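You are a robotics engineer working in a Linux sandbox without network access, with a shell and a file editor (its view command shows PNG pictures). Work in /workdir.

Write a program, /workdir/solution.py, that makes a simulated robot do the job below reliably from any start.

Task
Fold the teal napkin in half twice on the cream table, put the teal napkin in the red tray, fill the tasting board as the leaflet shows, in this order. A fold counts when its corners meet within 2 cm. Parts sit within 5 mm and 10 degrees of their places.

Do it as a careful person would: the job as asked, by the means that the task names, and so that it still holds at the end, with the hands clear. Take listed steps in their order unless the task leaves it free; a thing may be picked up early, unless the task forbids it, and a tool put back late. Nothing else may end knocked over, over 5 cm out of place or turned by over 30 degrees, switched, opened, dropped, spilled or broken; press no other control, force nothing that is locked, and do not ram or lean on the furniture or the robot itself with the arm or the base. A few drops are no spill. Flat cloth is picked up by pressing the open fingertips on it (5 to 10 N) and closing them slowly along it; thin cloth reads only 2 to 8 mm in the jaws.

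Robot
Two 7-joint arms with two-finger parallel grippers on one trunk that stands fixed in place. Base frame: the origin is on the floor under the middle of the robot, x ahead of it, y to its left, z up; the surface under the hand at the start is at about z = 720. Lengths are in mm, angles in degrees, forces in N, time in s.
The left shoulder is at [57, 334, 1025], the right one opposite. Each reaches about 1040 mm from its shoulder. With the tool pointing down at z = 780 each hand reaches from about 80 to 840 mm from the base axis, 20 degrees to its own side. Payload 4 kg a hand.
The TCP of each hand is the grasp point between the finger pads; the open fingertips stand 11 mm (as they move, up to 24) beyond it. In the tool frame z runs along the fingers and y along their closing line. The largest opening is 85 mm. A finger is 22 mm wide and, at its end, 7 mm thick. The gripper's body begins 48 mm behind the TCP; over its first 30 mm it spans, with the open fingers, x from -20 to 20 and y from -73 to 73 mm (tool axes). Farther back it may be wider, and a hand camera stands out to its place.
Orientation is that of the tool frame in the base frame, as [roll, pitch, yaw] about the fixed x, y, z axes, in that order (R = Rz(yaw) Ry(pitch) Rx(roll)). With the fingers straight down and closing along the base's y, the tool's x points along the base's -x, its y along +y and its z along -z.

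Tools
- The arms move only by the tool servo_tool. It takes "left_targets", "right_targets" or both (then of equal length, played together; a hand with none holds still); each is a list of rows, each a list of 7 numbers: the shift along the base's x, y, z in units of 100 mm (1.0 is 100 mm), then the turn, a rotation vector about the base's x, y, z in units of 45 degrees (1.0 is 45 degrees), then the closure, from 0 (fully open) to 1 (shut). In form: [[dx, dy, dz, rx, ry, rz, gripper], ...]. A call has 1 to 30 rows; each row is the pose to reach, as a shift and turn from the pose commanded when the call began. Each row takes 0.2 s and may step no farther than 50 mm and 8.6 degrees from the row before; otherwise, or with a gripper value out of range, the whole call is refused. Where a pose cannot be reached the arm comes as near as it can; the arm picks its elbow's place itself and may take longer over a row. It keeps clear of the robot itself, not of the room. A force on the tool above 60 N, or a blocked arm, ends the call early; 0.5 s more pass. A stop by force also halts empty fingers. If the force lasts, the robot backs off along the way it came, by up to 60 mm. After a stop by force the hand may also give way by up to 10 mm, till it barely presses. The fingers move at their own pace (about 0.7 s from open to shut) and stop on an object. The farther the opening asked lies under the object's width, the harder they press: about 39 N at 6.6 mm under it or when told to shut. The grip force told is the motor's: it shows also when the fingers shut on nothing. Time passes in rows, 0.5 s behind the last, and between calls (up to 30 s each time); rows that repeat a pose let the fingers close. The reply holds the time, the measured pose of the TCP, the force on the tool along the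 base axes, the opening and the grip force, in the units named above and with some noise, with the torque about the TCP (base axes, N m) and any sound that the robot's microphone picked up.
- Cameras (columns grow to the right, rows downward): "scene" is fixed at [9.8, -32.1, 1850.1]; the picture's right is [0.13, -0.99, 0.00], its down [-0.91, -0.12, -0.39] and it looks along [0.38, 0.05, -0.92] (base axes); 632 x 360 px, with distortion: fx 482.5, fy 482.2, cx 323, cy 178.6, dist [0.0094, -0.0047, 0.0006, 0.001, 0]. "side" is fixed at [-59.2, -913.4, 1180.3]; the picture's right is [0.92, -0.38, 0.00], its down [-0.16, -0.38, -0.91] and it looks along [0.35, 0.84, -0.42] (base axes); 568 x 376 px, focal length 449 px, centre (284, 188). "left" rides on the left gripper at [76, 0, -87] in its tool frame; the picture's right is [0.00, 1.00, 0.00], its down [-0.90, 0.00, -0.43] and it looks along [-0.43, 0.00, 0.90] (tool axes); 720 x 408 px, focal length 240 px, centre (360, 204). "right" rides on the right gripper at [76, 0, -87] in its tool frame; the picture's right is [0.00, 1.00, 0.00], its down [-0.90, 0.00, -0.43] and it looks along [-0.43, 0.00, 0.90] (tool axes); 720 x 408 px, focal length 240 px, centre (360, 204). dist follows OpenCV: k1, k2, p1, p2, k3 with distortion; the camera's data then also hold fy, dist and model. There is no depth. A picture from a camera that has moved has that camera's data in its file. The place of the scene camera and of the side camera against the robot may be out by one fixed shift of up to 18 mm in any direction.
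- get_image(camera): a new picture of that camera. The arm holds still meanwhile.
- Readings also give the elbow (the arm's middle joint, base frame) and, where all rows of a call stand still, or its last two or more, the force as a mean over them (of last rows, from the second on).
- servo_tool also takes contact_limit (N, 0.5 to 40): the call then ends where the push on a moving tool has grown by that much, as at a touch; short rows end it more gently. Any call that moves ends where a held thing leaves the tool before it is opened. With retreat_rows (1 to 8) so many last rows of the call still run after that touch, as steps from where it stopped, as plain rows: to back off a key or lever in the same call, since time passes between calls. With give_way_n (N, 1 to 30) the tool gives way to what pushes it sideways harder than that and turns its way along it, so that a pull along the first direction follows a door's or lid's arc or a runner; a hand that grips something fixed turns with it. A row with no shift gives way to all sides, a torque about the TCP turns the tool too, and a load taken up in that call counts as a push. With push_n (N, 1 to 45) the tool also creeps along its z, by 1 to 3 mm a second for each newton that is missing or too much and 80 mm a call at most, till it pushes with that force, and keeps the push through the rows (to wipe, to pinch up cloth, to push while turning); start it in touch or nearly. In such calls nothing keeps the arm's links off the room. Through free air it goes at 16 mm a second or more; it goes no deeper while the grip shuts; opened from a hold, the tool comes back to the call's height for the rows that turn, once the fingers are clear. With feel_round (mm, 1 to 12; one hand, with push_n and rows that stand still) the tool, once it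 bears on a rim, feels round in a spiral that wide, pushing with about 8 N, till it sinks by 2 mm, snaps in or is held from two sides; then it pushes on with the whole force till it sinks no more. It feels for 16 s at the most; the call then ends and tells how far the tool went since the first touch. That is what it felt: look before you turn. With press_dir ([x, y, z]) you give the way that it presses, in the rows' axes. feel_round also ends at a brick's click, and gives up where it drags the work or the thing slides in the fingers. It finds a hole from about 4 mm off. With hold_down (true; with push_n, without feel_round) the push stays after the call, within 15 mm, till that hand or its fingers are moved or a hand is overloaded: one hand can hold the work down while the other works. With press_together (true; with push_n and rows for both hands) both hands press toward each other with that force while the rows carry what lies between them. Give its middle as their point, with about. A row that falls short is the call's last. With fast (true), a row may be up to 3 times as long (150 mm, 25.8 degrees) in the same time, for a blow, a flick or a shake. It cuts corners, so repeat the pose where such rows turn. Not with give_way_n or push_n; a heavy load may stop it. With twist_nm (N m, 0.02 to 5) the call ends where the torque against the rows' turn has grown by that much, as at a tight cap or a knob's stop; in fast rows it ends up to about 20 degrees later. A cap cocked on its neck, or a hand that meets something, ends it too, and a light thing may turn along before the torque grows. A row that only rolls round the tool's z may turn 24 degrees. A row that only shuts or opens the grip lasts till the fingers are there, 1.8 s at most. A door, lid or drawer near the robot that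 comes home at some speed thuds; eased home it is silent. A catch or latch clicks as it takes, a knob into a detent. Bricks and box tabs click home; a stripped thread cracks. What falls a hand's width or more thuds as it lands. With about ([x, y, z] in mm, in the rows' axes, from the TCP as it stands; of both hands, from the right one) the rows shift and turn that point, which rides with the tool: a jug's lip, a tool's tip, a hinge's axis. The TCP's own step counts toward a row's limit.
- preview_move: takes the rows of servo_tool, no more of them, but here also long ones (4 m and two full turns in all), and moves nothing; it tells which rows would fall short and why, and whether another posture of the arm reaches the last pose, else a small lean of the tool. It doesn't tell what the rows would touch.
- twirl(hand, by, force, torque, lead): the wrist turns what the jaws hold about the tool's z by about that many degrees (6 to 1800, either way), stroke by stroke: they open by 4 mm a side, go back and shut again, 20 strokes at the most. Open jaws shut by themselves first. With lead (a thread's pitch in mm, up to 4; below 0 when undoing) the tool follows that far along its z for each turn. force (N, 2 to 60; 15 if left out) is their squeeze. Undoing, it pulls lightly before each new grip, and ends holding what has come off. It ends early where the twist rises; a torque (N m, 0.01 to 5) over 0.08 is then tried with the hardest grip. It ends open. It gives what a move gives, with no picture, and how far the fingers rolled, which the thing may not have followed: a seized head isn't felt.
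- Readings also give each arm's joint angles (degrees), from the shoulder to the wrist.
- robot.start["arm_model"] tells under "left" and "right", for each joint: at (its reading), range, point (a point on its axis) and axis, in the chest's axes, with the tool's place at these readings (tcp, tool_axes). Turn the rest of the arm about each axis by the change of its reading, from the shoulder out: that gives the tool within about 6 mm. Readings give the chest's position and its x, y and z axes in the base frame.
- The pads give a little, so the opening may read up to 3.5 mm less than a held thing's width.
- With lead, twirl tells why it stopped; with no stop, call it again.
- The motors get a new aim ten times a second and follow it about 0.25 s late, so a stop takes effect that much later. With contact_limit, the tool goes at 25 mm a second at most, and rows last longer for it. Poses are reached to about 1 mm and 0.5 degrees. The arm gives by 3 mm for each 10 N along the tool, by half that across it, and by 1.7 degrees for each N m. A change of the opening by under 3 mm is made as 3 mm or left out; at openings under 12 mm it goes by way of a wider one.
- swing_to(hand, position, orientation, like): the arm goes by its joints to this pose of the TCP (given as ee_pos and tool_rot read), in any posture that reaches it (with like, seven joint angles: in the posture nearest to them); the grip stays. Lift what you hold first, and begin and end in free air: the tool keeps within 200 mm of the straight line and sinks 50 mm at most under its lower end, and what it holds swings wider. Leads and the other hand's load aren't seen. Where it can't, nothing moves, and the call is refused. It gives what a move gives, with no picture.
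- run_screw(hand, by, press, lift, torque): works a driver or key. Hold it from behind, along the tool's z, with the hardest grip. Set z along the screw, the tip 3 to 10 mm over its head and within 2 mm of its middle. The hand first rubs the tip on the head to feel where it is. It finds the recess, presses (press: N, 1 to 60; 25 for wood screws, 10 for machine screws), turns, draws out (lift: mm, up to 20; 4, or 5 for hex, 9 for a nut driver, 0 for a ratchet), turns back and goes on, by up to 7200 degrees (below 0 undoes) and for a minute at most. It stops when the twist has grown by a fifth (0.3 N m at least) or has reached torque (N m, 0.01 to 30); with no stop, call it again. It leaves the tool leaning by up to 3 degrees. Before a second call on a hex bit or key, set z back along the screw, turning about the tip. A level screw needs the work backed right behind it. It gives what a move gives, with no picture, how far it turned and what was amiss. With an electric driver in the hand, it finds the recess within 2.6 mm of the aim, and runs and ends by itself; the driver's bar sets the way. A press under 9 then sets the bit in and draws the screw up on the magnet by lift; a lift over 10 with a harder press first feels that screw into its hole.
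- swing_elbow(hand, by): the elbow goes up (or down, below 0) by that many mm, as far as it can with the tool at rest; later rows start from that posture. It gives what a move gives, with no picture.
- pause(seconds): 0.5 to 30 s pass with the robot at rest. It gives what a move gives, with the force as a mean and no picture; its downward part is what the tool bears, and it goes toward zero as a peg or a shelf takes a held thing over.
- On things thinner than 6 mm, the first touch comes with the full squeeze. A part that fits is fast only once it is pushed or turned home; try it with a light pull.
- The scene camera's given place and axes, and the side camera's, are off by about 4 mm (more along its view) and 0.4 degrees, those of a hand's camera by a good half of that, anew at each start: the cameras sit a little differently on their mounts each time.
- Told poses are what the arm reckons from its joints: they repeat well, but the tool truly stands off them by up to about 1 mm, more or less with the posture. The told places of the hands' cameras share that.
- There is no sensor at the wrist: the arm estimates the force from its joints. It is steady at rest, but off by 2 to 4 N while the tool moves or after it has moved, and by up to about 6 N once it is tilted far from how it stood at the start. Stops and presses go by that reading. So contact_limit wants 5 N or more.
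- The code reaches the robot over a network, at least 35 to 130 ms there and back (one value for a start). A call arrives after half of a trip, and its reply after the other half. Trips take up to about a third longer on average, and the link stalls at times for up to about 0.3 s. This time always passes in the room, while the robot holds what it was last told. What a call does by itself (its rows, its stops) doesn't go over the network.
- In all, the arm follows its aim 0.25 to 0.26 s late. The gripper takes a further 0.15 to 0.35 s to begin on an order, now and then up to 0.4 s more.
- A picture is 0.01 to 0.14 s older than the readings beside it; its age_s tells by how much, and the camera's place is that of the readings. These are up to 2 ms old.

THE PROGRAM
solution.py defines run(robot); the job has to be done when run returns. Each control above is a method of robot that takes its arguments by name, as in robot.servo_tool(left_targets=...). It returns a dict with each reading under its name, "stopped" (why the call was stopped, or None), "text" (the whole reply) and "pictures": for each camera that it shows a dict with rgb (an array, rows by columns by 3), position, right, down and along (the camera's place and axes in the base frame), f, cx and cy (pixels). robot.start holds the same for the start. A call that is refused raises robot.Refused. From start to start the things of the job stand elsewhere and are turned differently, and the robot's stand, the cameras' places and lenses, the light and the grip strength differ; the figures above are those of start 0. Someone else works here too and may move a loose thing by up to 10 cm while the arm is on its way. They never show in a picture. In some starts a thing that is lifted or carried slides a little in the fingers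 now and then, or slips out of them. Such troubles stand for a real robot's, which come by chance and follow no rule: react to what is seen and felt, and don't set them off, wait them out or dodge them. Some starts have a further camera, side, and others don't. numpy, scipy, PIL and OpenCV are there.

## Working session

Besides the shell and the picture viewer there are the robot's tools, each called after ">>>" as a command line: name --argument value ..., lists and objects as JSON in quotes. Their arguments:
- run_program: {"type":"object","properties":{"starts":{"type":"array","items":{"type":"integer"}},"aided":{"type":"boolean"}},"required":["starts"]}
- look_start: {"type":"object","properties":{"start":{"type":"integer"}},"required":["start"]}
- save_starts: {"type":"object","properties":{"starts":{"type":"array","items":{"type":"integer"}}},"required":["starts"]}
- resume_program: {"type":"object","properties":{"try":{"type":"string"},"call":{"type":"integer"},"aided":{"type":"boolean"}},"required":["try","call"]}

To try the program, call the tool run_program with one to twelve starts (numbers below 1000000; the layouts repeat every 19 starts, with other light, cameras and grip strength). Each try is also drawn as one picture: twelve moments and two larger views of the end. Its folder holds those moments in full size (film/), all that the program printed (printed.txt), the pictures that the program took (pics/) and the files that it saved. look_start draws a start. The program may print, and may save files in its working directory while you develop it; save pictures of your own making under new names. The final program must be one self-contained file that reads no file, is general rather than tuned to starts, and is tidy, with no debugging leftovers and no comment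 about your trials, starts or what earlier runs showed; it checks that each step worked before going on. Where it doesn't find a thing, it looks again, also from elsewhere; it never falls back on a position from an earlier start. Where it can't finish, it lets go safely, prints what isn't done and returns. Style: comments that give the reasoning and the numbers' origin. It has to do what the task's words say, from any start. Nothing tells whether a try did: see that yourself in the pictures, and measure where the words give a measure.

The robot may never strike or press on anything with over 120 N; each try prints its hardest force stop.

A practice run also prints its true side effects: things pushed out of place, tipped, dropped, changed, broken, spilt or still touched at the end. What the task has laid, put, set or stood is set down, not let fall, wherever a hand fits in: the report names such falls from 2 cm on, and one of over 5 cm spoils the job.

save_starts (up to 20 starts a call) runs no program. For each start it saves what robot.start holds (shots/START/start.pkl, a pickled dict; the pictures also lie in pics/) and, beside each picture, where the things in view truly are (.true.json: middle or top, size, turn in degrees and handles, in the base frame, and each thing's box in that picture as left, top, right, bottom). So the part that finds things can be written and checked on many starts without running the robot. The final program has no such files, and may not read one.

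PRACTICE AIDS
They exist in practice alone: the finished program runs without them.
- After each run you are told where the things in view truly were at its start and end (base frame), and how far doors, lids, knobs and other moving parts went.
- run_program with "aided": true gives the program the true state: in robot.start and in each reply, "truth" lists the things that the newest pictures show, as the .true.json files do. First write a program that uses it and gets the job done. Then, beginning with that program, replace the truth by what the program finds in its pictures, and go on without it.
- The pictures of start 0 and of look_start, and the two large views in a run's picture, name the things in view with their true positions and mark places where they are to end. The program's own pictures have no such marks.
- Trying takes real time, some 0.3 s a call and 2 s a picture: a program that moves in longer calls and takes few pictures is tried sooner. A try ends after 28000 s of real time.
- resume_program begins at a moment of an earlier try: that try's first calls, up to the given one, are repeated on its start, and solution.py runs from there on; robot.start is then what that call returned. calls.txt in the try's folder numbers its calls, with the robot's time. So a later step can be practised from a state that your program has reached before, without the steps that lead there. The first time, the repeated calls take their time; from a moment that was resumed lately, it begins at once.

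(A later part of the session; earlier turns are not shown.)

```bash
cd /workdir; for k in 3874 3875 3878 3879 3883; do echo == $k; grep -v -E "TEXT|found|wad|again|half|pinched|scored|ironed|AIM|foot|released|hang|dipped|dragged|lifted|^ +l " runs/078_start$k/log.txt | cut -c1-330; done
```

```text
== 3874
lens right [-0.9  1.5  0.4] 2 0.0
lens left [ 0.7 -0.  -3.2] 8 0.2
spot [ 523.33333333 -170.        ]
DONE the whole job 65.7 15:27:59
DONE clearing the table 89.0 15:28:30
96.0 look
    area 0.21 True [205.2 159. ] [([635.0, -45.0], 49, [78.0, 64.0], 8), ([496.0, -162.0], 99, [34.0, 29.0], 2), ([662.0, -240.0], 84, [29.0, 34.0], 6)]
  pinch right [640.5 -61.3 742.9] -77 [-0. -0.] op 34.0 w 1.6 40.8
132.2 fan
    area 0.32 True [429.1 108. ] [([504.0, -183.0], 107, [64.0, 74.0], 2, 338), ([444.0, -155.0], 85, [49.0, 64.0], 2, 360), ([412.0, -203.0], 114, [38.0, 19.0], 0, 314), ([430.0, -592.0], 40, [99.0, 97.0], 3, 99)]
  pinch left [ 450.9 -169.8  744.9] 111 [-0. -0.] op 34.0 w 1.6 40.6
  tip span 357
170.6 tent
    area 0.47 True [396.6 239.8] [([687.0, -10.0], 74, [289.0, 34.0], 1, 377), ([453.0, -216.0], 99, [174.0, 204.0], 3, 283), ([694.0, -406.0], 48, [34.0, 186.0], 4, 30)]
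  pinch left [ 490.2 -222.5  743.4] 182 [ 0. -0.] op 46.0 w 2.0 37.7
  flat False -1.0
195.5 trailed
223.4 look
    area 0.92 True [304.6 310.4] [([359.0, -25.0], 96, [213.0, 295.0], 1), ([670.0, -303.0], 96, [308.0, 258.0], 2), ([655.0, 7.0], 85, [298.0, 308.0], 0), ([390.0, -303.0], 108, [188.0, 268.0], 1)]
241.6 pulled
251.8 look
    area 0.91 True [301.3 329.4] [([370.0, -21.0], 97, [297.0, 296.0], 1), ([372.0, -318.0], 88, [301.0, 298.0], 1), ([672.0, -282.0], 97, [296.0, 301.0], 2), ([665.0, 17.0], 83, [299.0, 299.0], 0)]
273.8 pulled
286.0 look
    area 0.95 True [311.6 316.1] [([371.0, -22.0], 97, [304.0, 307.0], 1), ([401.0, -324.0], 90, [218.0, 303.0], 1), ([699.0, -310.0], 94, [301.0, 113.0], 2), ([678.0, -8.0], 87, [308.0, 302.0], 0)]
FLAT 286.0 15:37:02
345.1 look
    area 0.96 True [311.2 314.4] [([378.0, -19.0], 98, [304.0, 302.0], 0), ([400.0, -321.0], 90, [301.0, 303.0], 1), ([702.0, -309.0], 95, [303.0, 301.0], 2), ([680.0, -6.0], 87, [302.0, 303.0], 1)]
362.8 pulled
373.8 look
    area 0.98 True [312.5 310.7] [([387.0, -15.0], 99, [307.0, 304.0], 1), ([399.0, -321.0], 87, [309.0, 307.0], 2), ([708.0, -300.0], 96, [306.0, 309.0], 2), ([692.0, 6.0], 87, [306.0, 307.0], 1)]
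401.3 try
431.5 look
    area 0.49 True [311.3 158.3] [([631.0, -4.0], 86, [151.0, 302.0], 3), ([478.0, 8.0], 90, [307.0, 148.0], 2), ([466.0, -301.0], 95, [152.0, 307.0], 2), ([620.0, -309.0], 87, [304.0, 149.0], 2)]
  CHECK first [311.3 158.3]
448.4 creased
460.2 look
    area 0.49 True [157.5 311.8] [([379.0, -82.0], 88, [152.0, 305.0], 3), ([366.0, -238.0], 90, [306.0, 152.0], 3), ([673.0, -252.0], 96, [152.0, 306.0], 1), ([685.0, -99.0], 87, [305.0, 152.0], 2)]
485.9 try
498.9 try
535.0 look
    area 0.26 True [160.3 160.6] [([401.0, -96.0], 87, [152.0, 153.0], 3), ([403.0, -248.0], 99, [18.0, 149.0], 0), ([560.0, -250.0], 92, [152.0, 141.0], 3), ([557.0, -96.0], 95, [153.0, 152.0], 1)]
  CHECK second [160.3 160.6] fill 0.955 notch 22.1
SETBACK the corners of the second fold do not meet
540.8 look
    area 0.26 True [161.9 161.7] [([400.0, -97.0], 87, [152.0, 154.0], 3), ([402.0, -251.0], 100, [18.0, 149.0], 1), ([560.0, -252.0], 94, [153.0, 139.0], 3), ([558.0, -96.0], 94, [154.0, 153.0], 2)]
  pinch right [ 414.1 -238.4  746.2] -138 [0. 0.] op 34.0 w 0.0 33.3
  pinch right [ 422.5 -230.8  745. ] -135 [0. 0.] op 44.0 w 2.4 40.9
  pinch right [ 417.3 -236.3  746. ] -132 [0. 0.] op 36.0 w 2.8 39.5
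598.1 fan
    area 0.33 True [368.9 131.2] [([547.0, -216.0], 62, [142.0, 263.0], 3, 312), ([419.0, -282.0], 81, [49.0, 139.0], 1, 232), ([378.0, -473.0], 85, [39.0, 123.0], 4, 93), ([434.0, -570.0], 62, [133.0, 39.0], 1, 85)]
SETBACK the first grip was not on one corner alone
613.2 look
    area 0.25 True [133.8 257. ] [([465.0, -224.0], 57, [148.0, 203.0], 6), ([511.0, -370.0], 83, [74.0, 147.0], 1), ([626.0, -375.0], 119, [23.0, 53.0], 3), ([694.0, -373.0], 91, [43.0, 53.0], 3), ([712.0, -268.0], 109, [39.0, 28.0], 3)]
  pinch right [ 476.3 -230.4  743.1] -223 [0. 0.] op 34.0 w 2.0 40.2
654.0 fan
    area 0.36 True [375.1 149.1] [([501.0, -277.0], 95, [129.0, 45.0], 2, 245), ([363.0, -213.0], 76, [93.0, 123.0], 4, 313), ([429.0, -597.0], 20, [53.0, 38.0], 0, 104), ([492.0, -419.0], 67, [22.0, 59.0], 6, 116)]
SETBACK the first grip was not on one corner alone
669.3 look
    area 0.33 True [152.  262.2] [([460.0, -217.0], 90, [143.0, 167.0], 3), ([440.0, -364.0], 90, [128.0, 143.0], 1), ([707.0, -264.0], 121, [34.0, 24.0], 1), ([696.0, -231.0], 88, [24.0, 34.0], 1), ([638.0, -226.0], 100, [25.0, 44.0], 0)]
  pinch right [ 692.  -245.   744.8] -118 [-0.  0.] op 34.0 w 6.0 21.8
  pinch right [ 681.1 -233.1  745.6] -115 [ 0. -0.] op 26.0 w 1.6 14.5
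750.7 fan
    area 0.44 True [411.4 145.7] [([519.0, -216.0], 116, [129.0, 63.0], 2, 310), ([400.0, -160.0], 77, [158.0, 124.0], 3, 359), ([432.0, -584.0], 50, [103.0, 43.0], 6, 92)]
  pinch left [ 485.8 -214.2  743.8] 247 [ 0. -0.] op 46.0 w 2.0 37.8
  hem 1 [158. 124.] span 317
783.0 tent
    area 0.52 True [325.1 216.2] [([700.0, -38.0], 52, [24.0, 34.0], 4, 335), ([614.0, -12.0], 84, [164.0, 70.0], 1, 366), ([492.0, -296.0], 91, [199.0, 239.0], 0, 202), ([689.0, -384.0], 75, [53.0, 43.0], 4, 24)]
SETBACK no second corner shows
800.0 look
    area 0.51 True [309.5 217.3] [([615.0, -14.0], 84, [169.0, 69.0], 2), ([495.0, -294.0], 91, [212.0, 234.0], 1), ([699.0, -372.0], 84, [72.0, 18.0], 6), ([697.0, -46.0], 74, [29.0, 34.0], 2)]
  pinch right [621.8 -28.5 744.3] -75 [0. 0.] op 34.0 w 1.2 41.2
  pinch right [627.8 -36.3 743. ] -75 [0. 0.] op 44.0 w 2.0 40.4
845.0 fan
    area 0.45 True [172.1 428.2] [([520.0, -262.0], 108, [144.0, 104.0], 3, 254), ([340.0, -143.0], 88, [33.0, 39.0], 2, 374), ([434.0, -568.0], 31, [28.0, 178.0], 6, 90)]
  pinch left [ 346.4 -159.3  744.7] 102 [-0.  0.] op 34.0 w 2.0 17.0
  tip span 370
889.0 tent
    area 0.46 True [396.8 213.9] [([696.0, -18.0], 15, [27.0, 16.0], 0, 384), ([480.0, -229.0], 89, [259.0, 233.0], 4, 263), ([689.0, -412.0], 76, [79.0, 17.0], 1, 24)]
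  pinch left [ 511.3 -230.5  743.9] 183 [6. 0.] op 46.0 w 2.4 40.6
  pinch left [ 500.9 -231.9  744.8] 185 [3. 0.] op 38.0 w 2.8 40.5
  pinch left [ 494.8 -234.9  745.3] 187 [3. 0.] op 30.0 w 1.6 40.4
  flat False -1.0
947.2 trailed
975.0 look
    area 0.88 True [306.9 307. ] [([366.0, -34.0], 100, [283.0, 153.0], 0), ([363.0, -323.0], 93, [171.0, 113.0], 2), ([621.0, -344.0], 87, [154.0, 108.0], 1), ([672.0, -45.0], 86, [54.0, 238.0], 1)]
  pinch right [ 608.6 -314.9  742.8] -66 [-0. -0.] op 46.0 w 2.0 32.1
  pinch left [650.2 -79.  744.1] 217 [5. 4.] op 46.0 w 2.0 29.5
  flat True 1.0
1021.0 trailed
1045.4 look
    area 0.94 True [309.5 309.4] [([387.0, -14.0], 100, [268.0, 224.0], 1), ([386.0, -318.0], 94, [297.0, 218.0], 2), ([683.0, -311.0], 91, [74.0, 54.0], 1), ([682.0, -24.0], 98, [98.0, 287.0], 2)]
LIMIT
== 3875
lens right [ 2.7 -3.6 -1.1] 2 0.0
lens left [ 0.3 -0.5 -0.4] 8 0.2
spot [ 450. -155.]
DONE the whole job 66.0 15:28:03
DONE clearing the table 66.0 15:28:03
69.9 look
    area 0.22 True [189.8 165.5] [([484.0, 68.0], 69, [39.0, 49.0], 5), ([413.0, 28.0], 92, [79.0, 17.0], 3), ([390.0, -124.0], 101, [87.0, 29.0], 2), ([478.0, -132.0], 85, [24.0, 87.0], 4), ([532.0, 18.0], 106, [44.0, 21.0], 5), ([345.0, -36.0], 101, [83.0, 84.0], 6)]
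  pinch right [490.   51.2 745.6] -76 [-1.  3.] op 34.0 w 1.7 38.3
103.5 fan
    area 0.50 True [454.2 179.4] [([478.0, -90.0], 92, [28.0, 134.0], 2, 410), ([439.0, -551.0], 38, [251.0, 28.0], 3, 78), ([547.0, -234.0], 118, [43.0, 24.0], 3, 285)]
  pinch left [ 526.7 -189.9  744. ] 214 [-0. -0.] op 46.0 w 1.7 34.7
  hem 1 [ 28. 134.] span 310
135.8 tent
    area 0.58 True [285.  295.8] [([500.0, 30.0], 87, [273.0, 84.0], 2, 388), ([333.0, -189.0], 100, [184.0, 275.0], 3, 290), ([576.0, -349.0], 75, [34.0, 18.0], 1, 19)]
  pinch left [ 367.7 -187.4  743.4] 186 [ 0. -0.] op 46.0 w 1.7 39.0
  flat False -1.0
163.3 trailed
190.4 look
    area 1.00 True [313.9 315.7] [([287.0, -7.0], 102, [307.0, 304.0], 1), ([304.0, -313.0], 89, [305.0, 303.0], 3), ([608.0, -285.0], 95, [310.0, 302.0], 2), ([589.0, 26.0], 88, [305.0, 308.0], 1)]
212.3 pulled
224.5 look
    area 0.99 True [322.9 314.3] [([287.0, -7.0], 97, [308.0, 308.0], 1), ([315.0, -314.0], 92, [305.0, 306.0], 3), ([622.0, -297.0], 94, [307.0, 305.0], 2), ([595.0, 10.0], 88, [308.0, 307.0], 2)]
242.0 pulled
251.8 look
    area 1.01 True [317.5 317. ] [([301.0, -2.0], 100, [312.0, 304.0], 1), ([315.0, -314.0], 91, [313.0, 311.0], 3), ([629.0, -286.0], 95, [310.0, 312.0], 2), ([606.0, 24.0], 89, [306.0, 310.0], 2)]
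FLAT 251.8 15:36:29
312.5 look
    area 1.01 True [316.2 313.7] [([303.0, -3.0], 100, [306.0, 307.0], 1), ([322.0, -309.0], 91, [310.0, 306.0], 2), ([632.0, -283.0], 95, [311.0, 310.0], 2), ([608.0, 27.0], 89, [307.0, 311.0], 2)]
334.5 pulled
346.5 look
    area 1.00 True [315.3 322.4] [([304.0, -5.0], 97, [310.0, 310.0], 1), ([332.0, -314.0], 92, [307.0, 310.0], 2), ([641.0, -292.0], 95, [310.0, 309.0], 2), ([614.0, 17.0], 89, [310.0, 310.0], 2)]
367.4 try
397.4 look
    area 0.51 True [158.  316.6] [([545.0, 10.0], 90, [153.0, 314.0], 2), ([388.0, 11.0], 89, [311.0, 155.0], 3), ([389.0, -303.0], 93, [155.0, 310.0], 3), ([546.0, -305.0], 89, [314.0, 154.0], 2)]
  CHECK first [316.6 158. ]
415.6 creased
427.1 look
    area 0.51 True [158.8 314.8] [([301.0, -69.0], 90, [154.0, 311.0], 2), ([293.0, -226.0], 90, [308.0, 156.0], 3), ([605.0, -237.0], 94, [153.0, 307.0], 3), ([613.0, -80.0], 90, [311.0, 153.0], 2)]
453.9 try
489.7 look
    area 0.26 True [166.8 160.4] [([343.0, -72.0], 87, [158.0, 154.0], 2), ([502.0, -233.0], 92, [148.0, 146.0], 1), ([500.0, -82.0], 102, [154.0, 150.0], 2), ([342.0, -240.0], 86, [157.0, 159.0], 9)]
  CHECK second [160.4 166.8] fill 0.949 notch 18.3
SETBACK the corners of the second fold do not meet
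495.3 look
    area 0.27 True [168.6 161.5] [([342.0, -73.0], 88, [158.0, 154.0], 2), ([501.0, -235.0], 93, [148.0, 146.0], 3), ([500.0, -83.0], 102, [154.0, 148.0], 2), ([340.0, -243.0], 85, [157.0, 158.0], 10)]
  pinch right [ 354.8 -229.1  745.6] -134 [0. 0.] op 34.0 w 0.0 31.4
  pinch right [ 361.2 -220.4  744.9] -134 [0. 0.] op 44.0 w 2.4 39.2
  pinch right [ 366.6 -228.6  746.4] -106 [-0. -0.] op 36.0 w 2.0 38.8
553.5 fan
    area 0.37 True [339.3 158.6] [([445.0, -190.0], 90, [159.0, 73.0], 2, 306), ([409.0, -549.0], 12, [15.0, 34.0], 0, 87), ([441.0, -545.0], 95, [213.0, 15.0], 5, 77)]
SETBACK the first grip was not on one corner alone
567.9 look
    area 0.21 True [140.7 186.6] [([450.0, -225.0], 91, [74.0, 39.0], 2), ([437.0, -302.0], 102, [48.0, 74.0], 2), ([478.0, -340.0], 89, [109.0, 19.0], 1), ([592.0, -356.0], 101, [64.0, 112.0], 5), ([633.0, -260.0], 102, [74.0, 69.0], 2)]
  pinch right [ 462.4 -237.5  745.7] -56 [0. 0.] op 34.0 w 0.0 31.0
  pinch right [ 462.7 -253.   744.9] -56 [ 0. -0.] op 44.0 w 1.7 34.6
615.7 fan
    area 0.23 True [207.6 159.9] [([513.0, -344.0], 120, [39.0, 23.0], 1, 164), ([456.0, -291.0], 90, [103.0, 54.0], 2, 200), ([535.0, -410.0], 95, [59.0, 49.0], 0, 129), ([435.0, -534.0], 49, [128.0, 175.0], 0, 75)]
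SETBACK the first grip was not on one corner alone
634.5 look
    area 0.18 True [140.3 178.4] [([523.0, -215.0], 97, [62.0, 74.0], 2), ([507.0, -284.0], 91, [64.0, 19.0], 3), ([511.0, -371.0], 94, [34.0, 29.0], 2), ([539.0, -391.0], 105, [79.0, 34.0], 2), ([639.0, -309.0], 75, [54.0, 18.0], 0)]
  pinch right [ 532.4 -223.4  746.2] -222 [ 0. -0.] op 34.0 w 0.0 31.5
  pinch right [ 540.9 -231.6  745.6] -219 [ 0. -0.] op 44.0 w 2.0 39.0
679.6 fan
    area 0.21 True [198.4 159.1] [([508.0, -350.0], 85, [49.0, 19.0], 2, 157), ([464.0, -318.0], 105, [63.0, 52.0], 4, 175), ([432.0, -540.0], 90, [17.0, 54.0], 2, 80), ([453.0, -554.0], 48, [33.0, 25.0], 1, 90), ([498.0, -447.0], 109, [18.0, 50.0], 3, 84), ([509.0, -395.0], 113, [34.0, 25.0], 2, 122)]
SETBACK the first grip was not on one corner alone
693.6 look
    area 0.18 True [157.7 130.8] [([498.0, -350.0], 100, [59.0, 74.0], 3), ([577.0, -376.0], 94, [35.0, 19.0], 1), ([612.0, -367.0], 124, [68.0, 38.0], 1), ([650.0, -237.0], 56, [94.0, 18.0], 6), ([553.0, -203.0], 101, [93.0, 98.0], 4)]
  pinch right [ 560.6 -222.4  746.3] -66 [-0. -0.] op 34.0 w 2.0 38.9
728.5 fan
    area 0.26 True [132.8 268.6] [([476.0, -286.0], 73, [49.0, 64.0], 3, 219), ([359.0, -312.0], 54, [74.0, 72.0], 7, 209), ([365.0, -491.0], 117, [54.0, 24.0], 2, 96), ([419.0, -562.0], 95, [16.0, 49.0], 4, 90), ([460.0, -548.0], 101, [69.0, 17.0], 4, 77)]
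SETBACK the first grip was not on one corner alone
748.2 look
    area 0.20 True [187.7 136.7] [([425.0, -299.0], 71, [136.0, 145.0], 4), ([526.0, -391.0], 109, [64.0, 44.0], 1)]
  pinch right [ 442.8 -300.   744.5] -189 [-0. -0.] op 34.0 w 2.0 39.3
781.7 fan
    area 0.45 True [190.1 454. ] [([543.0, -230.0], 90, [142.0, 114.0], 0, 287), ([405.0, -86.0], 84, [63.0, 29.0], 3, 414), ([438.0, -545.0], 45, [129.0, 78.0], 2, 75)]
  pinch left [408.2 -98.6 743.4] 82 [-0.  0.] op 34.0 w 1.7 39.0
  tip span 402
824.8 tent
    area 0.43 True [435.7 220.7] [([585.0, -1.0], 61, [308.0, 47.0], 4, 419), ([368.0, -225.0], 94, [299.0, 25.0], 1, 284), ([583.0, -438.0], 29, [78.0, 302.0], 0, 46)]
  pinch left [ 404.3 -231.   744. ] 180 [0. 0.] op 46.0 w 0.0 23.2
  pinch left [ 411.4 -236.1  742. ] 188 [-0.  0.] op 56.0 w 2.7 38.6
  pinch left [ 394.2 -248.7  743.6] 183 [-0.  0.] op 48.0 w 2.0 38.9
  flat False -1.0
894.0 trailed
915.6 look
    area 0.81 True [303.7 297.2] [([298.0, -11.0], 86, [297.0, 65.0], 0), ([307.0, -307.0], 87, [304.0, 296.0], 1), ([608.0, -272.0], 87, [158.0, 302.0], 1), ([559.0, -30.0], 112, [24.0, 114.0], 3)]
  pinch right [ 331.1 -282.2  743.4] -134 [-2. -2.] op 46.0 w 2.0 39.1
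  pinch left [ 571.5 -250.5  745.3] 140 [ 12. -10.] op 46.0 w 0.7 35.8
  pinch left [ 565.3 -249.4  742.6] 121 [  6. -10.] op 56.0 w 2.0 39.6
  flat True 1.0
981.1 trailed
1005.5 look
    area 0.87 True [303.8 305.9] [([318.0, -10.0], 91, [278.0, 243.0], 2), ([308.0, -291.0], 95, [223.0, 278.0], 1), ([601.0, -312.0], 93, [300.0, 69.0], 1), ([610.0, -4.0], 72, [64.0, 38.0], 6)]
  pinch right [ 333.8 -267.7  743.2] -137 [ 0. -0.] op 46.0 w 2.0 38.9
  pinch left [ 569.4 -288.   745.6] 131 [ 12. -14.] op 46.0 w 2.0 38.5
  flat True 1.0
1056.5 trailed
1080.4 look
    area 0.95 True [313.1 316.8] [([313.0, -13.0], 87, [312.0, 309.0], 2), ([317.0, -327.0], 91, [292.0, 238.0], 2), ([610.0, -304.0], 100, [74.0, 292.0], 1), ([625.0, -17.0], 70, [310.0, 64.0], 2)]
LIMIT
== 3878
lens right [2.2 0.8 0.2] 2 0.0
lens left [ 3.4 -1.8 -0.3] 8 0.3
spot [521.55555556 -60.        ]
DONE the whole job 73.4 15:28:03
DONE clearing the table 96.8 15:28:46
103.8 look
    area 0.20 True [192.3 164.3] [([433.0, -66.0], 90, [99.0, 27.0], 5), ([512.0, -156.0], 116, [84.0, 29.0], 1), ([598.0, -145.0], 77, [54.0, 87.0], 5), ([612.0, 20.0], 109, [53.0, 78.0], 2), ([562.0, 49.0], 76, [63.0, 54.0], 1)]
  pinch right [571.9  31.9 744. ] -68 [0. 0.] op 34.0 w 2.0 39.4
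136.9 fan
    area 0.43 True [136.2 454.8] [([497.0, -168.0], 121, [58.0, 34.0], 3, 244), ([372.0, -1.0], 88, [44.0, 173.0], 1, 409), ([338.0, -33.0], 124, [312.0, 44.0], 1, 386), ([444.0, -454.0], 64, [28.0, 51.0], 4, 77)]
< truncated lines 208-278 >
...8 313.8] [([352.0, 87.0], 93, [84.0, 84.0], 3), ([372.0, -223.0], 95, [302.0, 307.0], 1), ([672.0, -189.0], 84, [258.0, 300.0], 3), ([621.0, 117.0], 80, [98.0, 104.0], 1)]
  smooth left 80 1.5
965.9 pulled
976.7 look
    area 0.89 True [323.5 310.8] [([352.0, 86.0], 95, [83.0, 89.0], 3), ([375.0, -223.0], 93, [309.0, 306.0], 2), ([679.0, -157.0], 82, [281.0, 307.0], 4), ([617.0, 142.0], 86, [74.0, 59.0], 2)]
  pinch right [ 648.5 -138.6  741.9] -217 [0. 0.] op 46.0 w 2.0 34.9
  pinch left [628.6  98.8 742.8] 66 [ 0. -0.] op 46.0 w 2.0 32.3
  flat True 1.0
1025.2 trailed
1049.3 look
    area 0.91 True [311.3 301.9] [([372.0, 69.0], 94, [277.0, 304.0], 3), ([383.0, -212.0], 92, [203.0, 277.0], 3), ([682.0, -216.0], 91, [84.0, 83.0], 2), ([678.0, 79.0], 97, [306.0, 218.0], 0)]
LIMIT
== 3879
lens right [0.4 0.4 0.1] 2 0.0
lens left [-2.   3.2 -2.3] 8 0.2
spot [ 450. -150.]
DONE the whole job 73.2 15:28:41
DONE clearing the table 96.1 15:29:16
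102.0 look
    area 0.25 True [201.6 203.8] [([499.0, -70.0], 74, [68.0, 29.0], 2), ([371.0, -144.0], 106, [34.0, 24.0], 2), ([349.0, -172.0], 120, [59.0, 33.0], 2), ([396.0, -287.0], 60, [22.0, 28.0], 5), ([523.0, -274.0], 83, [64.0, 113.0], 3), ([549.0, -89.0], 89, [34.0, 92.0], 4)]
  pinch right [503.8 -86.8 744.9] -75 [0. 0.] op 34.0 w 2.3 43.1
135.7 fan
    area 0.37 True [395.5 142.4] [([527.0, -233.0], 106, [64.0, 44.0], 1, 276), ([418.0, -162.0], 93, [28.0, 58.0], 2, 334), ([395.0, -174.0], 122, [143.0, 25.0], 0, 324), ([416.0, -524.0], 107, [19.0, 39.0], 1, 71), ([430.0, -560.0], 29, [178.0, 29.0], 0, 91)]
SETBACK the first grip was not on one corner alone
155.0 look
    area 0.28 True [164.3 255.5] [([388.0, -222.0], 119, [88.0, 25.0], 0), ([560.0, -386.0], 92, [79.0, 49.0], 4), ([637.0, -234.0], 116, [34.0, 54.0], 1), ([517.0, -211.0], 116, [49.0, 29.0], 2), ([404.0, -203.0], 94, [28.0, 54.0], 2)]
  pinch right [ 407.2 -219.7  744.8] -83 [ 0. -0.] op 34.0 w 1.7 42.3
189.5 fan
    area 0.34 True [385.1 134.1] [([517.0, -215.0], 91, [44.0, 133.0], 3, 290), ([387.0, -190.0], 75, [83.0, 52.0], 2, 311), ([408.0, -583.0], 7, [28.0, 78.0], 0, 113)]
SETBACK the first grip was not on one corner alone
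209.0 look
    area 0.26 True [243.5 151.4] [([383.0, -231.0], 71, [93.0, 44.0], 2), ([466.0, -363.0], 123, [44.0, 24.0], 3), ([575.0, -314.0], 123, [23.0, 69.0], 1), ([625.0, -302.0], 95, [34.0, 44.0], 3), ([591.0, -206.0], 93, [68.0, 44.0], 5), ([490.0, -197.0], 92, [39.0, 54.0], 4)]
  pinch right [ 395.  -243.   744.3] -47 [0. 0.] op 34.0 w 1.7 42.9
243.0 fan
    area 0.37 True [126.6 456.8] [([510.0, -247.0], 81, [43.0, 94.0], 4, 258), ([476.0, -78.0], 85, [43.0, 19.0], 4, 417), ([440.0, -549.0], 40, [273.0, 69.0], 4, 81)]
  pinch left [471.7 -97.  744.1] 80 [0. 0.] op 34.0 w 1.7 43.1
  tip span 402
281.7 tent
    area 0.56 True [314.6 319.1] [([537.0, 17.0], 56, [313.0, 34.0], 5, 430), ([309.0, -207.0], 93, [304.0, 313.0], 2, 300), ([516.0, -432.0], 90, [21.0, 305.0], 1, 29)]
  pinch left [ 341.  -206.8  742.3] 181 [-0. -0.] op 46.0 w 1.7 43.1
  flat False -1.0
307.6 trailed
334.0 look
    area 0.92 True [314.4 312.5] [([299.0, 3.0], 98, [54.0, 303.0], 1), ([283.0, -292.0], 42, [33.0, 162.0], 0), ([601.0, 12.0], 88, [303.0, 238.0], 1)]
  pinch right [577.5  -8.9 742.8] -137 [-0.  0.] op 46.0 w 2.0 33.9
  pinch left [329.9  -7.9 742.8] 134 [0. 0.] op 46.0 w 1.7 32.9
  flat True 1.0
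382.5 trailed
406.9 look
    area 0.99 True [315.7 314.4] [([312.0, 25.0], 88, [288.0, 299.0], 2), ([599.0, -304.0], 95, [307.0, 282.0], 1), ([611.0, 4.0], 89, [301.0, 59.0], 1), ([301.0, -289.0], 95, [290.0, 304.0], 13)]
  smooth right 95 13.2
435.9 pulled
446.0 look
    area 1.01 True [323.9 314.3] [([300.0, 10.0], 90, [312.0, 306.0], 2), ([284.0, -304.0], 93, [305.0, 312.0], 3), ([589.0, -309.0], 95, [311.0, 304.0], 2), ([607.0, 4.0], 89, [308.0, 311.0], 2)]
468.1 pulled
480.6 look
    area 1.00 True [315.  323.5] [([299.0, 10.0], 88, [312.0, 311.0], 3), ([297.0, -306.0], 93, [303.0, 312.0], 4), ([600.0, -323.0], 90, [311.0, 303.0], 2), ([611.0, -10.0], 89, [312.0, 311.0], 1)]
FLAT 480.6 15:43:42
531.0 look
    area 1.00 True [314.4 317.7] [([300.0, 1.0], 89, [304.0, 311.0], 1), ([297.0, -304.0], 93, [307.0, 304.0], 3), ([604.0, -321.0], 93, [312.0, 307.0], 2), ([611.0, -7.0], 89, [312.0, 311.0], 1)]
549.0 pulled
559.3 look
    area 1.03 True [318.9 318.2] [([310.0, 12.0], 90, [313.0, 309.0], 2), ([299.0, -305.0], 94, [311.0, 315.0], 3), ([611.0, -311.0], 94, [314.0, 312.0], 2), ([620.0, 5.0], 88, [310.0, 314.0], 1)]
579.7 try
610.0 look
    area 0.52 True [318.4 158.7] [([547.0, 8.0], 89, [154.0, 316.0], 2), ([391.0, 6.0], 92, [312.0, 154.0], 2), ([392.0, -307.0], 95, [153.0, 311.0], 2), ([547.0, -310.0], 90, [315.0, 153.0], 2)]
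  CHECK first [318.4 158.7]
626.5 creased
638.1 look
    area 0.51 True [158.9 319.1] [([299.0, -63.0], 90, [154.0, 314.0], 2), ([290.0, -220.0], 93, [311.0, 154.0], 2), ([604.0, -235.0], 93, [153.0, 311.0], 3), ([614.0, -80.0], 90, [314.0, 153.0], 2)]
663.1 try
701.1 look
    area 0.27 True [161.8 167.3] [([341.0, -77.0], 91, [154.0, 157.0], 2), ([505.0, -227.0], 101, [155.0, 43.0], 1), ([498.0, -72.0], 89, [156.0, 155.0], 2), ([344.0, -243.0], 90, [158.0, 156.0], 11)]
  CHECK second [161.8 167.3] fill 0.952 notch 19.2
SETBACK the corners of the second fold do not meet
707.3 look
    area 0.27 True [163.  169.3] [([340.0, -77.0], 91, [154.0, 157.0], 2), ([505.0, -229.0], 99, [154.0, 147.0], 1), ([499.0, -73.0], 90, [157.0, 156.0], 2), ([344.0, -247.0], 88, [157.0, 156.0], 13)]
  pinch right [ 354.8 -232.1  744.9] -133 [ 0. -0.] op 34.0 w 2.0 42.9
738.1 fan
    area 0.28 True [289.9 151.6] [([529.0, -289.0], 86, [94.0, 29.0], 2, 226), ([361.0, -323.0], 107, [17.0, 92.0], 4, 195), ([430.0, -566.0], 19, [44.0, 23.0], 2, 94)]
SETBACK the first grip was not on one corner alone
752.6 look
    area 0.19 True [188.9 137.9] [([474.0, -227.0], 116, [49.0, 99.0], 2), ([516.0, -355.0], 95, [49.0, 49.0], 2), ([614.0, -307.0], 114, [29.0, 18.0], 1), ([651.0, -224.0], 79, [89.0, 53.0], 6)]
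  pinch right [ 629.7 -230.5  745.1] -155 [ 0. -0.] op 34.0 w 1.7 42.9
785.0 fan
    area 0.44 True [172.4 426.3] [([526.0, -221.0], 101, [183.0, 105.0], 1, 286), ([368.0, -127.0], 90, [49.0, 184.0], 1, 375), ([404.0, -538.0], 105, [19.0, 163.0], 3, 84), ([435.0, -551.0], 79, [159.0, 16.0], 2, 82), ([498.0, -378.0], 124, [24.0, 84.0], 2, 135)]
  pinch left [ 456.  -196.1  742.8] 240 [0. 0.] op 46.0 w 2.0 35.2
  hem 1 [ 49. 184.] span 309
817.3 tent
    area 0.64 False [322.9 248.4] [([457.0, 27.0], 85, [307.0, 94.0], 1, 378), ([515.0, -368.0], 86, [22.0, 238.0], 0, 32), ([307.0, -251.0], 92, [236.0, 307.0], 8, 239)]
  pinch right [ 338.2 -240.   743.1] -163 [ 0. -0.] op 46.0 w 2.0 35.7
  pinch left [436.5 -12.  742.6] 109 [ 0. -0.] op 46.0 w 2.3 35.1
  flat True -1.0
859.7 trailed
882.1 look
    area 0.89 True [308.8 299.9] [([294.0, -11.0], 93, [299.0, 303.0], 2), ([292.0, -311.0], 80, [133.0, 297.0], 4), ([592.0, -297.0], 87, [271.0, 49.0], 1), ([597.0, -29.0], 98, [302.0, 270.0], 1)]
  smooth right 80 4.0
911.1 pulled
923.1 look
    area 0.84 True [306.4 303.4] [([297.0, -13.0], 79, [297.0, 307.0], 2), ([326.0, -315.0], 103, [59.0, 79.0], 1), ([605.0, -304.0], 94, [183.0, 34.0], 1), ([602.0, -44.0], 99, [306.0, 260.0], 1)]
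  pinch right [579.8 -65.3 742.9] -137 [ 0. -0.] op 46.0 w 2.0 42.2
  pinch left [336.7 -24.4 742.6] 129 [0. 0.] op 46.0 w 2.0 41.0
  flat True 1.0
966.8 trailed
991.0 look
    area 0.97 True [317.4 315.6] [([304.0, -25.0], 99, [308.0, 298.0], 0), ([319.0, -336.0], 96, [294.0, 312.0], 1), ([612.0, -305.0], 87, [291.0, 54.0], 2), ([608.0, -11.0], 91, [148.0, 290.0], 3)]
1013.6 pulled
1025.7 look
    area 1.01 True [315.8 320. ] [([303.0, -26.0], 99, [314.0, 308.0], 0), ([323.0, -337.0], 96, [304.0, 313.0], 1), ([628.0, -317.0], 96, [301.0, 89.0], 2), ([613.0, -16.0], 94, [310.0, 300.0], 2)]
LIMIT
== 3883
lens right [ 1.1  0.  -0. ] 2 0.0
lens left [-2.4  0.9 -1.7] 8 0.3
spot [ 450. -150.]
DONE the whole job 65.0 15:28:07
DONE clearing the table 65.0 15:28:07
68.7 look
    area 0.19 True [186.1 151. ] [([354.0, -106.0], 92, [59.0, 99.0], 5), ([483.0, -208.0], 79, [24.0, 73.0], 4), ([544.0, -62.0], 99, [53.0, 108.0], 2), ([505.0, -22.0], 81, [58.0, 53.0], 2)]
  pinch right [508.3 -38.  745. ] -89 [0. 0.] op 34.0 w 2.1 38.6
106.5 fan
    area 0.34 True [127.9 392.5] [([395.0, -166.0], 113, [35.0, 18.0], 1, 333), ([358.0, -177.0], 99, [172.0, 39.0], 2, 330), ([402.0, -524.0], 92, [29.0, 53.0], 0, 77), ([433.0, -557.0], 2, [28.0, 21.0], 0, 87), ([500.0, -397.0], 98, [34.0, 44.0], 2, 122), ([499.0, -349.0], 105, [54.0, 24.0], 4, 161)]
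SETBACK the first grip was not on one corner alone
125.8 look
    area 0.33 True [172.4 283.9] [([350.0, -224.0], 92, [119.0, 39.0], 2), ([579.0, -384.0], 101, [89.0, 33.0], 5), ([641.0, -250.0], 87, [54.0, 39.0], 3), ([598.0, -211.0], 118, [44.0, 54.0], 3)]
  pinch right [ 367.5 -225.9  745.2] -194 [0. 0.] op 34.0 w 1.6 39.0
159.4 fan
    area 0.31 True [131.1 366.5] [([489.0, -205.0], 120, [59.0, 53.0], 3, 294), ([417.0, -178.0], 92, [62.0, 23.0], 1, 319), ([366.0, -216.0], 94, [61.0, 62.0], 2, 292), ([435.0, -553.0], 37, [63.0, 39.0], 5, 83), ([504.0, -332.0], 121, [23.0, 29.0], 1, 178), ([518.0, -300.0], 102, [94.0, 24.0], 2, 211)]
SETBACK the first grip was not on one corner alone
173.5 look
    area 0.25 True [140.8 276. ] [([366.0, -231.0], 90, [83.0, 59.0], 2), ([428.0, -304.0], 104, [23.0, 84.0], 3), ([513.0, -358.0], 100, [88.0, 68.0], 3), ([644.0, -285.0], 74, [48.0, 39.0], 5), ([625.0, -241.0], 124, [138.0, 44.0], 2)]
  pinch right [ 623.1 -267.4  745.7] -197 [-0. -0.] op 34.0 w 3.1 11.9
  pinch right [ 628.  -269.9  746.4] -179 [ 0. -0.] op 26.0 w 2.3 25.3
  pinch right [ 631.5 -283.2  747.8] -206 [0. 0.] op 18.0 w 1.6 25.7
249.0 fan
    area 0.39 True [366.4 149.7] [([507.0, -252.0], 100, [132.0, 49.0], 3, 255), ([389.0, -187.0], 99, [74.0, 43.0], 1, 316), ([395.0, -559.0], 106, [37.0, 233.0], 3, 99), ([431.0, -563.0], 88, [33.0, 37.0], 2, 90)]
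SETBACK the first grip was not on one corner alone
267.9 look
    area 0.27 True [148.7 265.2] [([369.0, -293.0], 97, [64.0, 123.0], 3), ([647.0, -253.0], 79, [49.0, 48.0], 4), ([450.0, -191.0], 97, [122.0, 39.0], 5)]
  pinch right [ 629.9 -256.3  745.7] -175 [0. 0.] op 34.0 w 11.7 35.5
  pinch right [ 629.6 -257.7  747.2] -180 [0. 0.] op 26.0 w 0.0 31.8
  pinch right [ 615.9 -265.7  746.2] -162 [-0.  0.] op 36.0 w 1.6 38.7
336.8 fan
    area 0.33 True [133.1 356.7] [([431.0, -184.0], 89, [54.0, 29.0], 5, 302), ([446.0, -542.0], 116, [174.0, 24.0], 0, 82), ([501.0, -374.0], 124, [19.0, 134.0], 2, 133)]
SETBACK the first grip was not on one corner alone
355.8 look
    area 0.22 True [132.8 226.4] [([399.0, -231.0], 81, [68.0, 113.0], 5), ([417.0, -299.0], 120, [89.0, 64.0], 0), ([533.0, -356.0], 117, [44.0, 33.0], 3), ([625.0, -255.0], 121, [38.0, 58.0], 0)]
  pinch right [ 414.2 -238.9  745. ] -215 [0. 0.] op 34.0 w 2.1 38.5
399.7 fan
    area 0.47 True [456.3 171.3] [([519.0, -92.0], 97, [64.0, 44.0], 0, 409), ([443.0, -182.0], 120, [44.0, 34.0], 1, 313), ([378.0, -227.0], 92, [69.0, 49.0], 3, 277), ([434.0, -543.0], 45, [288.0, 262.0], 1, 77)]
  pinch left [ 519.9 -109.7  744.3] 91 [-0.  0.] op 34.0 w 1.6 38.6
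  tip span 402
433.8 tent
    area 0.51 True [219.  445.3] [([582.0, 9.0], 44, [303.0, 323.0], 5, 423), ([364.0, -213.0], 96, [303.0, 300.0], 3, 292), ([589.0, -458.0], 45, [68.0, 313.0], 21, 63)]
  pinch left [ 403.4 -220.2  743.7] 181 [-0.  0.] op 46.0 w 2.1 38.9
  flat False -1.0
458.2 trailed
479.4 look
    area 0.90 True [297.5 319.5] [([300.0, -310.0], 75, [138.0, 292.0], 4), ([589.0, -279.0], 87, [300.0, 289.0], 1), ([584.0, 21.0], 90, [291.0, 301.0], 0), ([295.0, -12.0], 102, [294.0, 290.0], 3)]
  smooth right 75 4.3
507.1 pulled
519.4 look
    area 0.95 True [308.5 312.4] [([317.0, -313.0], 96, [296.0, 297.0], 1), ([613.0, -301.0], 88, [300.0, 296.0], 2), ([595.0, -1.0], 90, [298.0, 300.0], 0), ([292.0, -14.0], 101, [300.0, 139.0], 3)]
FLAT 519.4 15:51:00
573.6 look
    area 0.95 True [309.9 308.7] [([314.0, -309.0], 92, [298.0, 292.0], 2), ([612.0, -300.0], 91, [305.0, 299.0], 1), ([594.0, 4.0], 89, [293.0, 304.0], 0), ([296.0, -14.0], 102, [292.0, 144.0], 3)]
590.1 pulled
600.0 look
    area 0.98 True [311.9 310.8] [([311.0, -307.0], 92, [308.0, 297.0], 2), ([619.0, -292.0], 89, [307.0, 307.0], 1), ([604.0, 14.0], 91, [298.0, 308.0], 1), ([303.0, -7.0], 102, [300.0, 299.0], 3)]
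621.0 try
650.4 look
    area 0.50 True [157.  314.2] [([543.0, 11.0], 87, [153.0, 312.0], 2), ([389.0, 8.0], 90, [307.0, 153.0], 1), ([390.0, -300.0], 94, [152.0, 307.0], 2), ([543.0, -303.0], 90, [312.0, 152.0], 2)]
  CHECK first [314.2 157. ]
666.7 creased
678.1 look
    area 0.50 True [157.2 313.1] [([296.0, -65.0], 88, [153.0, 311.0], 2), ([292.0, -219.0], 89, [306.0, 152.0], 1), ([600.0, -229.0], 92, [152.0, 306.0], 2), ([608.0, -75.0], 90, [311.0, 152.0], 2)]
704.4 try
739.6 look
    area 0.25 True [156.9 159.8] [([339.0, -70.0], 88, [154.0, 157.0], 2), ([341.0, -226.0], 89, [156.0, 154.0], 1), ([498.0, -227.0], 91, [156.0, 156.0], 2), ([497.0, -71.0], 90, [157.0, 154.0], 1)]
  CHECK second [159.8 156.9] fill 0.975 notch 2.9
DONE folding the napkin 752.9 16:00:06
758.1 look
    area 0.25 True [159.5 156.8] [([340.0, -70.0], 88, [153.0, 157.0], 2), ([341.0, -226.0], 88, [157.0, 154.0], 1), ([500.0, -225.0], 93, [153.0, 157.0], 2), ([498.0, -71.0], 88, [156.0, 153.0], 2)]
772.3 look
    area 0.25 True [159.7 157. ] [([388.0, -231.0], 92, [153.0, 158.0], 2), ([517.0, -317.0], 88, [156.0, 153.0], 2), ([607.0, -187.0], 86, [154.0, 157.0], 2), ([479.0, -100.0], 89, [158.0, 154.0], 1)]
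772.3 staged
  turn -125 left -1 [0. 1.]
  pinch right [ 514.5 -299.7  744.5] -169 [-0.  2.] op 41.0 w 2.1 39.2
784.0 spine
790.3 drawn
798.9 look
    area 0.25 True [159.8 159. ] [([513.0, -416.0], 88, [158.0, 155.0], 4), ([438.0, -557.0], 89, [144.0, 158.0], 1), ([574.0, -625.0], 100, [148.0, 64.0], 4), ([651.0, -496.0], 86, [157.0, 148.0], 2)]
DONE putting the napkin in the tray 798.9 16:01:30
DONE putting the tray back 819.3 16:01:43
STEP number in hole 1 821.7
  hole [ 0.4 -0.6  0. ] 0.43
  stands 1.00
STEP vanilla taster 845.6
  board there 0.78
  top [-0.5 -0.5 45. ]
STEP strawberry taster 866.6
  board there 0.89
  top [-0.1  0.3 45. ]
STEP chocolate taster 883.7
  board there 0.95
  top [ 0.3  0.7 45. ]
STEP wafer in vanilla 901.4
  hole [-0.7 -0.1  0. ] 0.49
  stands 1.01
STEP wafer in strawberry 923.0
  hole [-0.7  0.1  0. ] 0.5
  stands 1.01
STEP wafer in chocolate 944.7
  hole [0.1 0.5 0. ] 0.53
  stands 1.01
STEP spoon in hole 2 967.0
  hole [-0.3 -0.3  0. ] 0.47
  stands 1.01
STEP spoon in hole 3 988.5
  hole [ 0.1 -0.3  0. ] 0.45
  stands 1.01
STEP spoon in hole 4 1009.8
  hole [ 0.1 -0.1  0. ] 0.47
  stands 1.01
DONE filling the board 1031.7 16:05:10
DONE clearing the left hand 1034.3 16:05:12
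DONE clearing the right hand 1034.3 16:05:12
1034.3 END
```

```bash
cd /workdir; sed -n 1,260p src/g_parts.py
```

```text
# ----------------------------------------------------------- tasting board

class Parts:
    """Moves the tasters and pegs with the left hand."""

    TASTER_GRIP = 43.0   # TCP above a taster's foot: the pads then hold its rim and stay clear of the board

    def __init__(self, job, scout):
        self.job, self.arms, self.room, self.scout = job, job.arms, job.room, scout
        self.origin = None  # the pose in which the held part was taken
        self.taken = None   # a pose in which it is upright
        self.foot = None    # its lower end, in the tool's axes
        self.left_at = None   # where a part last left the fingers
        self.slot = None    # the rack's slot of a peg that has been taken, until that peg is in the board
        self.seated = {}    # what is in the board, with its place in the board's axes

    # ---- handling

    def foot_place(self):
        pose = self.arms.pose("left")
        return pose.p + pose.axes @ self.foot

    def with_foot_at(self, point, turn):
        pose = self.taken.turned(turn)
        return pose.but(p=point - pose.axes @ self.foot)

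    def roomiest(self, poses, without):
        """Of some poses, the nearest one that has room enough."""
        def merit(pose):
            # A leaning hand is best off with the arm half stretched.
            turn, strain = abs(pose.yaw - self.arms.yaw["left"]), abs(norm(self.arms.extension("left", pose)) - 520)
            cost = 0.02 * turn + (0.05 + 0.0005 * strain) * norm(pose.lean) + norm(self.arms.overreach("left", pose))
            return min(self.room.hand_gap(pose, without), 12) - cost - max(self.arms.wrist_bend("left", pose) - 108, 0)
        return max(poses, key=merit)

    def yaws(self, place):
        return self.arms.middle_yaw("left", place) + np.arange(-140, 141, 10)

    def unload(self):
        if self.job.loads.pop("left", None):
            self.left_at = self.foot_place()[:2]

    def holds(self):
        """Empty jaws either reach their opening without force, or are shut."""
        if self.arms.squeeze("left") < 1.2 or self.arms.width("left") < 1.5:
            self.unload()
        return "left" in self.job.loads

    def carry(self, goal, without=()):
        self.job.travel("left", goal, without)
        if not self.holds():
            raise Setback("the part slipped from the fingers")

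    def grasp(self, pose, foot, width, opening, radius, lying=False):
        """Goes down round a part, shuts the jaws to `opening`, and lifts the part clear of its hole.

        `radius` is the room that the part needs. Round one that is lying, the fingertips go down until they touch.
        """
        self.job.go({"left": pose.shifted(32 * UP)}, step=30)
        if lying:
            self.arms.move({"left": pose}, step=4, contact_limit=9)
            pose = self.arms.pose("left")
        else:
            self.job.go({"left": pose}, step=5, contact_limit=10)
        self.job.go({"left": pose.but(opening=opening)}, rest=3)
        self.origin = self.taken = self.arms.pose("left")
        self.foot = self.taken.axes.T @ (foot - self.taken.p) * [1, 0, 1]   # the jaws have centred it
        dbg.part('gripped', self)  #D
        if self.arms.width("left") < width + 3:
            slack = 18 * (width < 20)   # a peg may slide down in the fingers by about that much
            self.job.loads["left"] = (norm(self.foot) - 0.8 * radius + slack, radius)
        if not self.holds():
            raise Setback("the fingers missed the part")
        self.job.go({"left": self.taken.shifted(28 * UP)}, step=10)

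    def release(self, opening, away=UP):
        """Lets go, draws back, and gives the picture from there."""
        now = self.arms.pose("left").but(opening=opening)
        self.unload()
        self.arms.move({"left": now}, rest=3)
        self.arms.move({"left": [now.shifted(15 * away), now.shifted(55 * away)]}, step=16)
        dbg.part('released')  #D
        return self.arms.picture("left")

    def lower(self, mouth, turn, depth, force=7):
        """Lowers the part at a place until it bears or is that deep; gives how far below the place its foot has come."""
        above = self.with_foot_at(mouth + 6 * UP, turn)
        # The part may have slid down in the fingers, so the way to just above the place is felt too.
        if not self.arms.move({"left": above}, step=3.5, contact_limit=7):
            self.job.go({"left": above})   # a second go takes out what the first fell short by
            dbg.part('above', self, mouth)  #D
            self.arms.move({"left": above.shifted(-(depth + 6) * UP)}, step=2.5, contact_limit=force)
        dbg.part('lowered', self, mouth)  #D
        if not self.holds():
            raise Setback("the part slipped from the fingers")
        return mouth[2] - self.foot_place()[2]

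    def feel_in(self, mouth):
        """Feels round for the hole that the part has missed; gives the same as `lower`."""
        self.arms.play({"left": [self.arms.pose("left")] * 3}, push_n=8, press_dir=[0, 0, -1], feel_round=4)
        dbg.part('felt', self, mouth); dbg.log(self.arms.reply['text'][:200])  #D
        return mouth[2] - self.foot_place()[2]

    def bare_places(self, without=()):
        """Places on the table round the board, and how far each is from the nearest thing or edge."""
        places = self.room.things["board"].place(lattice(np.arange(-90, 270, 10), np.arange(-200, 210, 10), [0])[:, :2])
        return places, np.minimum(self.room.gap(places, without), -self.room.table.distance(places))

    # ---- board

    def board_place(self, local, height=BOARD_TOP):
        return at(self.room.things["board"].place(local), TABLE + height)

    def find_board(self):
        """Finds the board anew; what is in it has moved with it."""
        self.scout.search("board")
        board = self.room.things["board"]
        view = self.job.view("left", board.centre, 250 + self.job.loads.get("left", (0,))[0] / 2, 180)
        seen = [(local, place[:2]) for local, place in self.scout.holes(view) if local not in self.seated.values()]
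        if seen:
            board.centre = board.centre + np.median([place - board.place(local) for local, place in seen], axis=0)
        for name, local in self.seated.items():
            self.room.things[name].centre = board.place(local)
        dbg.found('board', board, len(seen))  #D

    # ---- tasters

    def taster_foot(self, name):
        """Finds the taster that the hand hovers over by the hole in its top."""
        view = self.arms.picture("left")
        box = self.scout.confirm(name, view)
        top = view.hole(at(box.centre, TABLE + box.height), PEGS["wafer"].bore, 8)
        if top is None:
            raise Setback(f"the {name} taster's top is not to be seen")
        box.centre = top[:2]
        return top - TASTER_TOP * UP

    def take_taster(self, name):
        def grip(foot, yaw):
            return self.job.leaning("left", foot + self.TASTER_GRIP * UP, 0, yaw, 70.0, level=True)

        if self.holds():
            return
        box, self.left_at = self.room.things[name], None
        foot = at(box.centre, TABLE + box.height - TASTER_TOP)
        pose = self.roomiest([grip(foot, yaw) for yaw in self.yaws(foot)], [name])
        self.job.travel("left", pose.shifted(85 * UP))
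        foot = self.taster_foot(name)
        dbg.aim(name + ' taster', foot)  #D
        self.grasp(grip(foot, pose.yaw), foot, 49.5, 45.0, 28)

    def over(self, name, foot, height):
        """Carries the held taster to above a place, turned so that the jaws have room to open; gives that turn."""
        poses = [self.with_foot_at(foot, yaw - self.taken.yaw).but(opening=62.0) for yaw in self.yaws(foot)]
        turn = self.roomiest(poses, [name]).yaw - self.taken.yaw
        self.carry(self.with_foot_at(foot + height * UP, turn), [name])
        return turn

    def stand(self, name, area=None):
        """Stands the held taster on the nearest free place, well away from an area if one is given."""
        places, free = self.bare_places([name])
        merit = np.minimum(free, 62) - 0.01 * np.linalg.norm(places - self.foot_place()[:2], axis=1)
        foot = at(places[np.argmax(merit + (np.minimum(area.distance(places) - 130, 0) if area else 0))], TABLE)
        self.lower(foot, self.over(name, foot, 25), 12)
        box = self.room.things[name]
        box.centre, box.height = foot[:2], TASTER_TOP
        self.release(64.0)

    def set_upright(self, name):
        """If a taster has tipped, takes it by its rim, the hand leaning by half as much, and stands it on the table."""
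        box = self.room.things[name]
        place, self.left_at = box.centre if self.left_at is None else self.left_at, None
        rim, axis, rating = tipped_taster(self.scout.views_round(place, 270), name, place, 110)
        box.centre, tilt = rim[:2] if rating > 0.55 else place, np.degrees(np.arccos(axis[2]))
        dbg.tipped(name, rim, axis, rating)  #D
        if rating < 0.55 or tilt < 15:
            return

        def merit(pose):
            return min(self.room.hand_gap(pose, [name, "board"]), 10) + min(self.leeway(pose), 0) - 0.1 * abs(norm(pose.lean) - tilt / 2)

        # Beyond 58 degrees the gripper's body would come too near to the table.
        poses = [Pose(rim, self.arms.allowed_yaw("left", rim, bearing(axis) + half), -lean * unit(axis[:2]), 68.0)
                 for half in (0, 180) for lean in np.linspace(max(tilt - 58, 0), min(tilt, 58), 7)]
        pose = max((pose.shifted((TASTER_RIM - self.TASTER_GRIP) * pose.axes[:, 2]) for pose in poses), key=merit)
        self.job.travel("left", pose.shifted(70 * UP), [name])
        self.grasp(pose, rim - TASTER_RIM * axis, 49.5, 45.0, 45, lying=True)
        self.taken = self.aligned(axis, UP)
        self.job.lift("left")
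        self.stand(name)

    def clear_away(self, area):
        """Moves the tasters that are near an area of the table to free places on the left."""
        def set_aside(name):
            self.take_taster(name)
            self.stand(name, area)

        for name in sorted(FLAVOURS, key=lambda name: -self.room.things[name].centre[1]):
            if area.distance(self.room.things[name].centre) < 78:
                self.job.park("right")
                self.job.retry(lambda: set_aside(name), lambda: self.recover(name))

    def seat_taster(self, name):
        self.take_taster(name)
        mouth = self.board_place(WELLS[name])
        turn = self.over(name, mouth - 10 * UP, 30)
        # The taster hides its well, but the board's edges show whether that is still in its place.
        board = self.room.things["board"]
        rating = rate([self.arms.picture("left")], model("board"), board.centre[None], board.yaw)[0]
        dbg.log('  board there %.2f' % rating)  #D
        if rating < 0.2:
            raise Setback("the board was not where it had been")
        depth = self.lower(mouth, turn, WELL_DEPTH + 10)
        if depth < 6:
            depth = self.feel_in(mouth)
        if depth < 6:
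            self.job.lift("left")
            self.stand(name)
            raise Setback(f"the {name} taster would not go into its well")
        box = self.room.things[name]
        box.centre, box.height = mouth[:2], BOARD_TOP - WELL_DEPTH + TASTER_TOP
        top = self.release(62.0).hole(at(mouth, TABLE + box.height), PEGS["wafer"].bore)
        dbg.log('  top', None if top is None else (top - mouth).round(1))  #D
        if top is None:
            raise Setback(f"the {name} taster does not sit in its well")
        self.seated[name] = WELLS[name]

    # ---- pegs

    def take_peg(self, kind):
        """Takes the peg of that kind that is nearest to the hand's camera, with the jaws on its flat faces."""
        if self.holds():
            return
        if self.slot is not None:
            return self.retrieve(kind)
        peg, slot = PEGS[kind], min((y for y, other in self.room.slots.items() if other == kind), default=None)
        if slot is None:
            raise GiveUp(f"no {kind} is left in the rack")

        def grip():
            rack = self.room.things["rack"]
            foot = at(rack.place((0, slot)), TABLE + RACK_FLOOR)
            return self.job.leaning("left", foot + (peg.length - 4) * UP, 0, rack.yaw + 90, 28.0, level=True), foot

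        self.job.travel("left", self.job.in_reach("left", grip()[0].shifted(110 * UP)))
        self.scout.confirm("rack", self.arms.picture("left"))
        dbg.aim(kind, grip()[1])  #D
        try:
            self.grasp(*grip(), peg.thickness, peg.squeeze_to, 15)
        finally:
            if "left" in self.job.loads:
                self.slot = slot
                del self.room.slots[slot]

    def find_foot(self, kind, mouth, turn):
        """Holds the peg over bare table near a place, and measures where its end is, at the height taken for it."""
        places, free = self.bare_places()
        background = places[np.argmax(np.minimum(free, 45) - 0.02 * np.linalg.norm(places - mouth[:2] - [100, 0], axis=1))]
```

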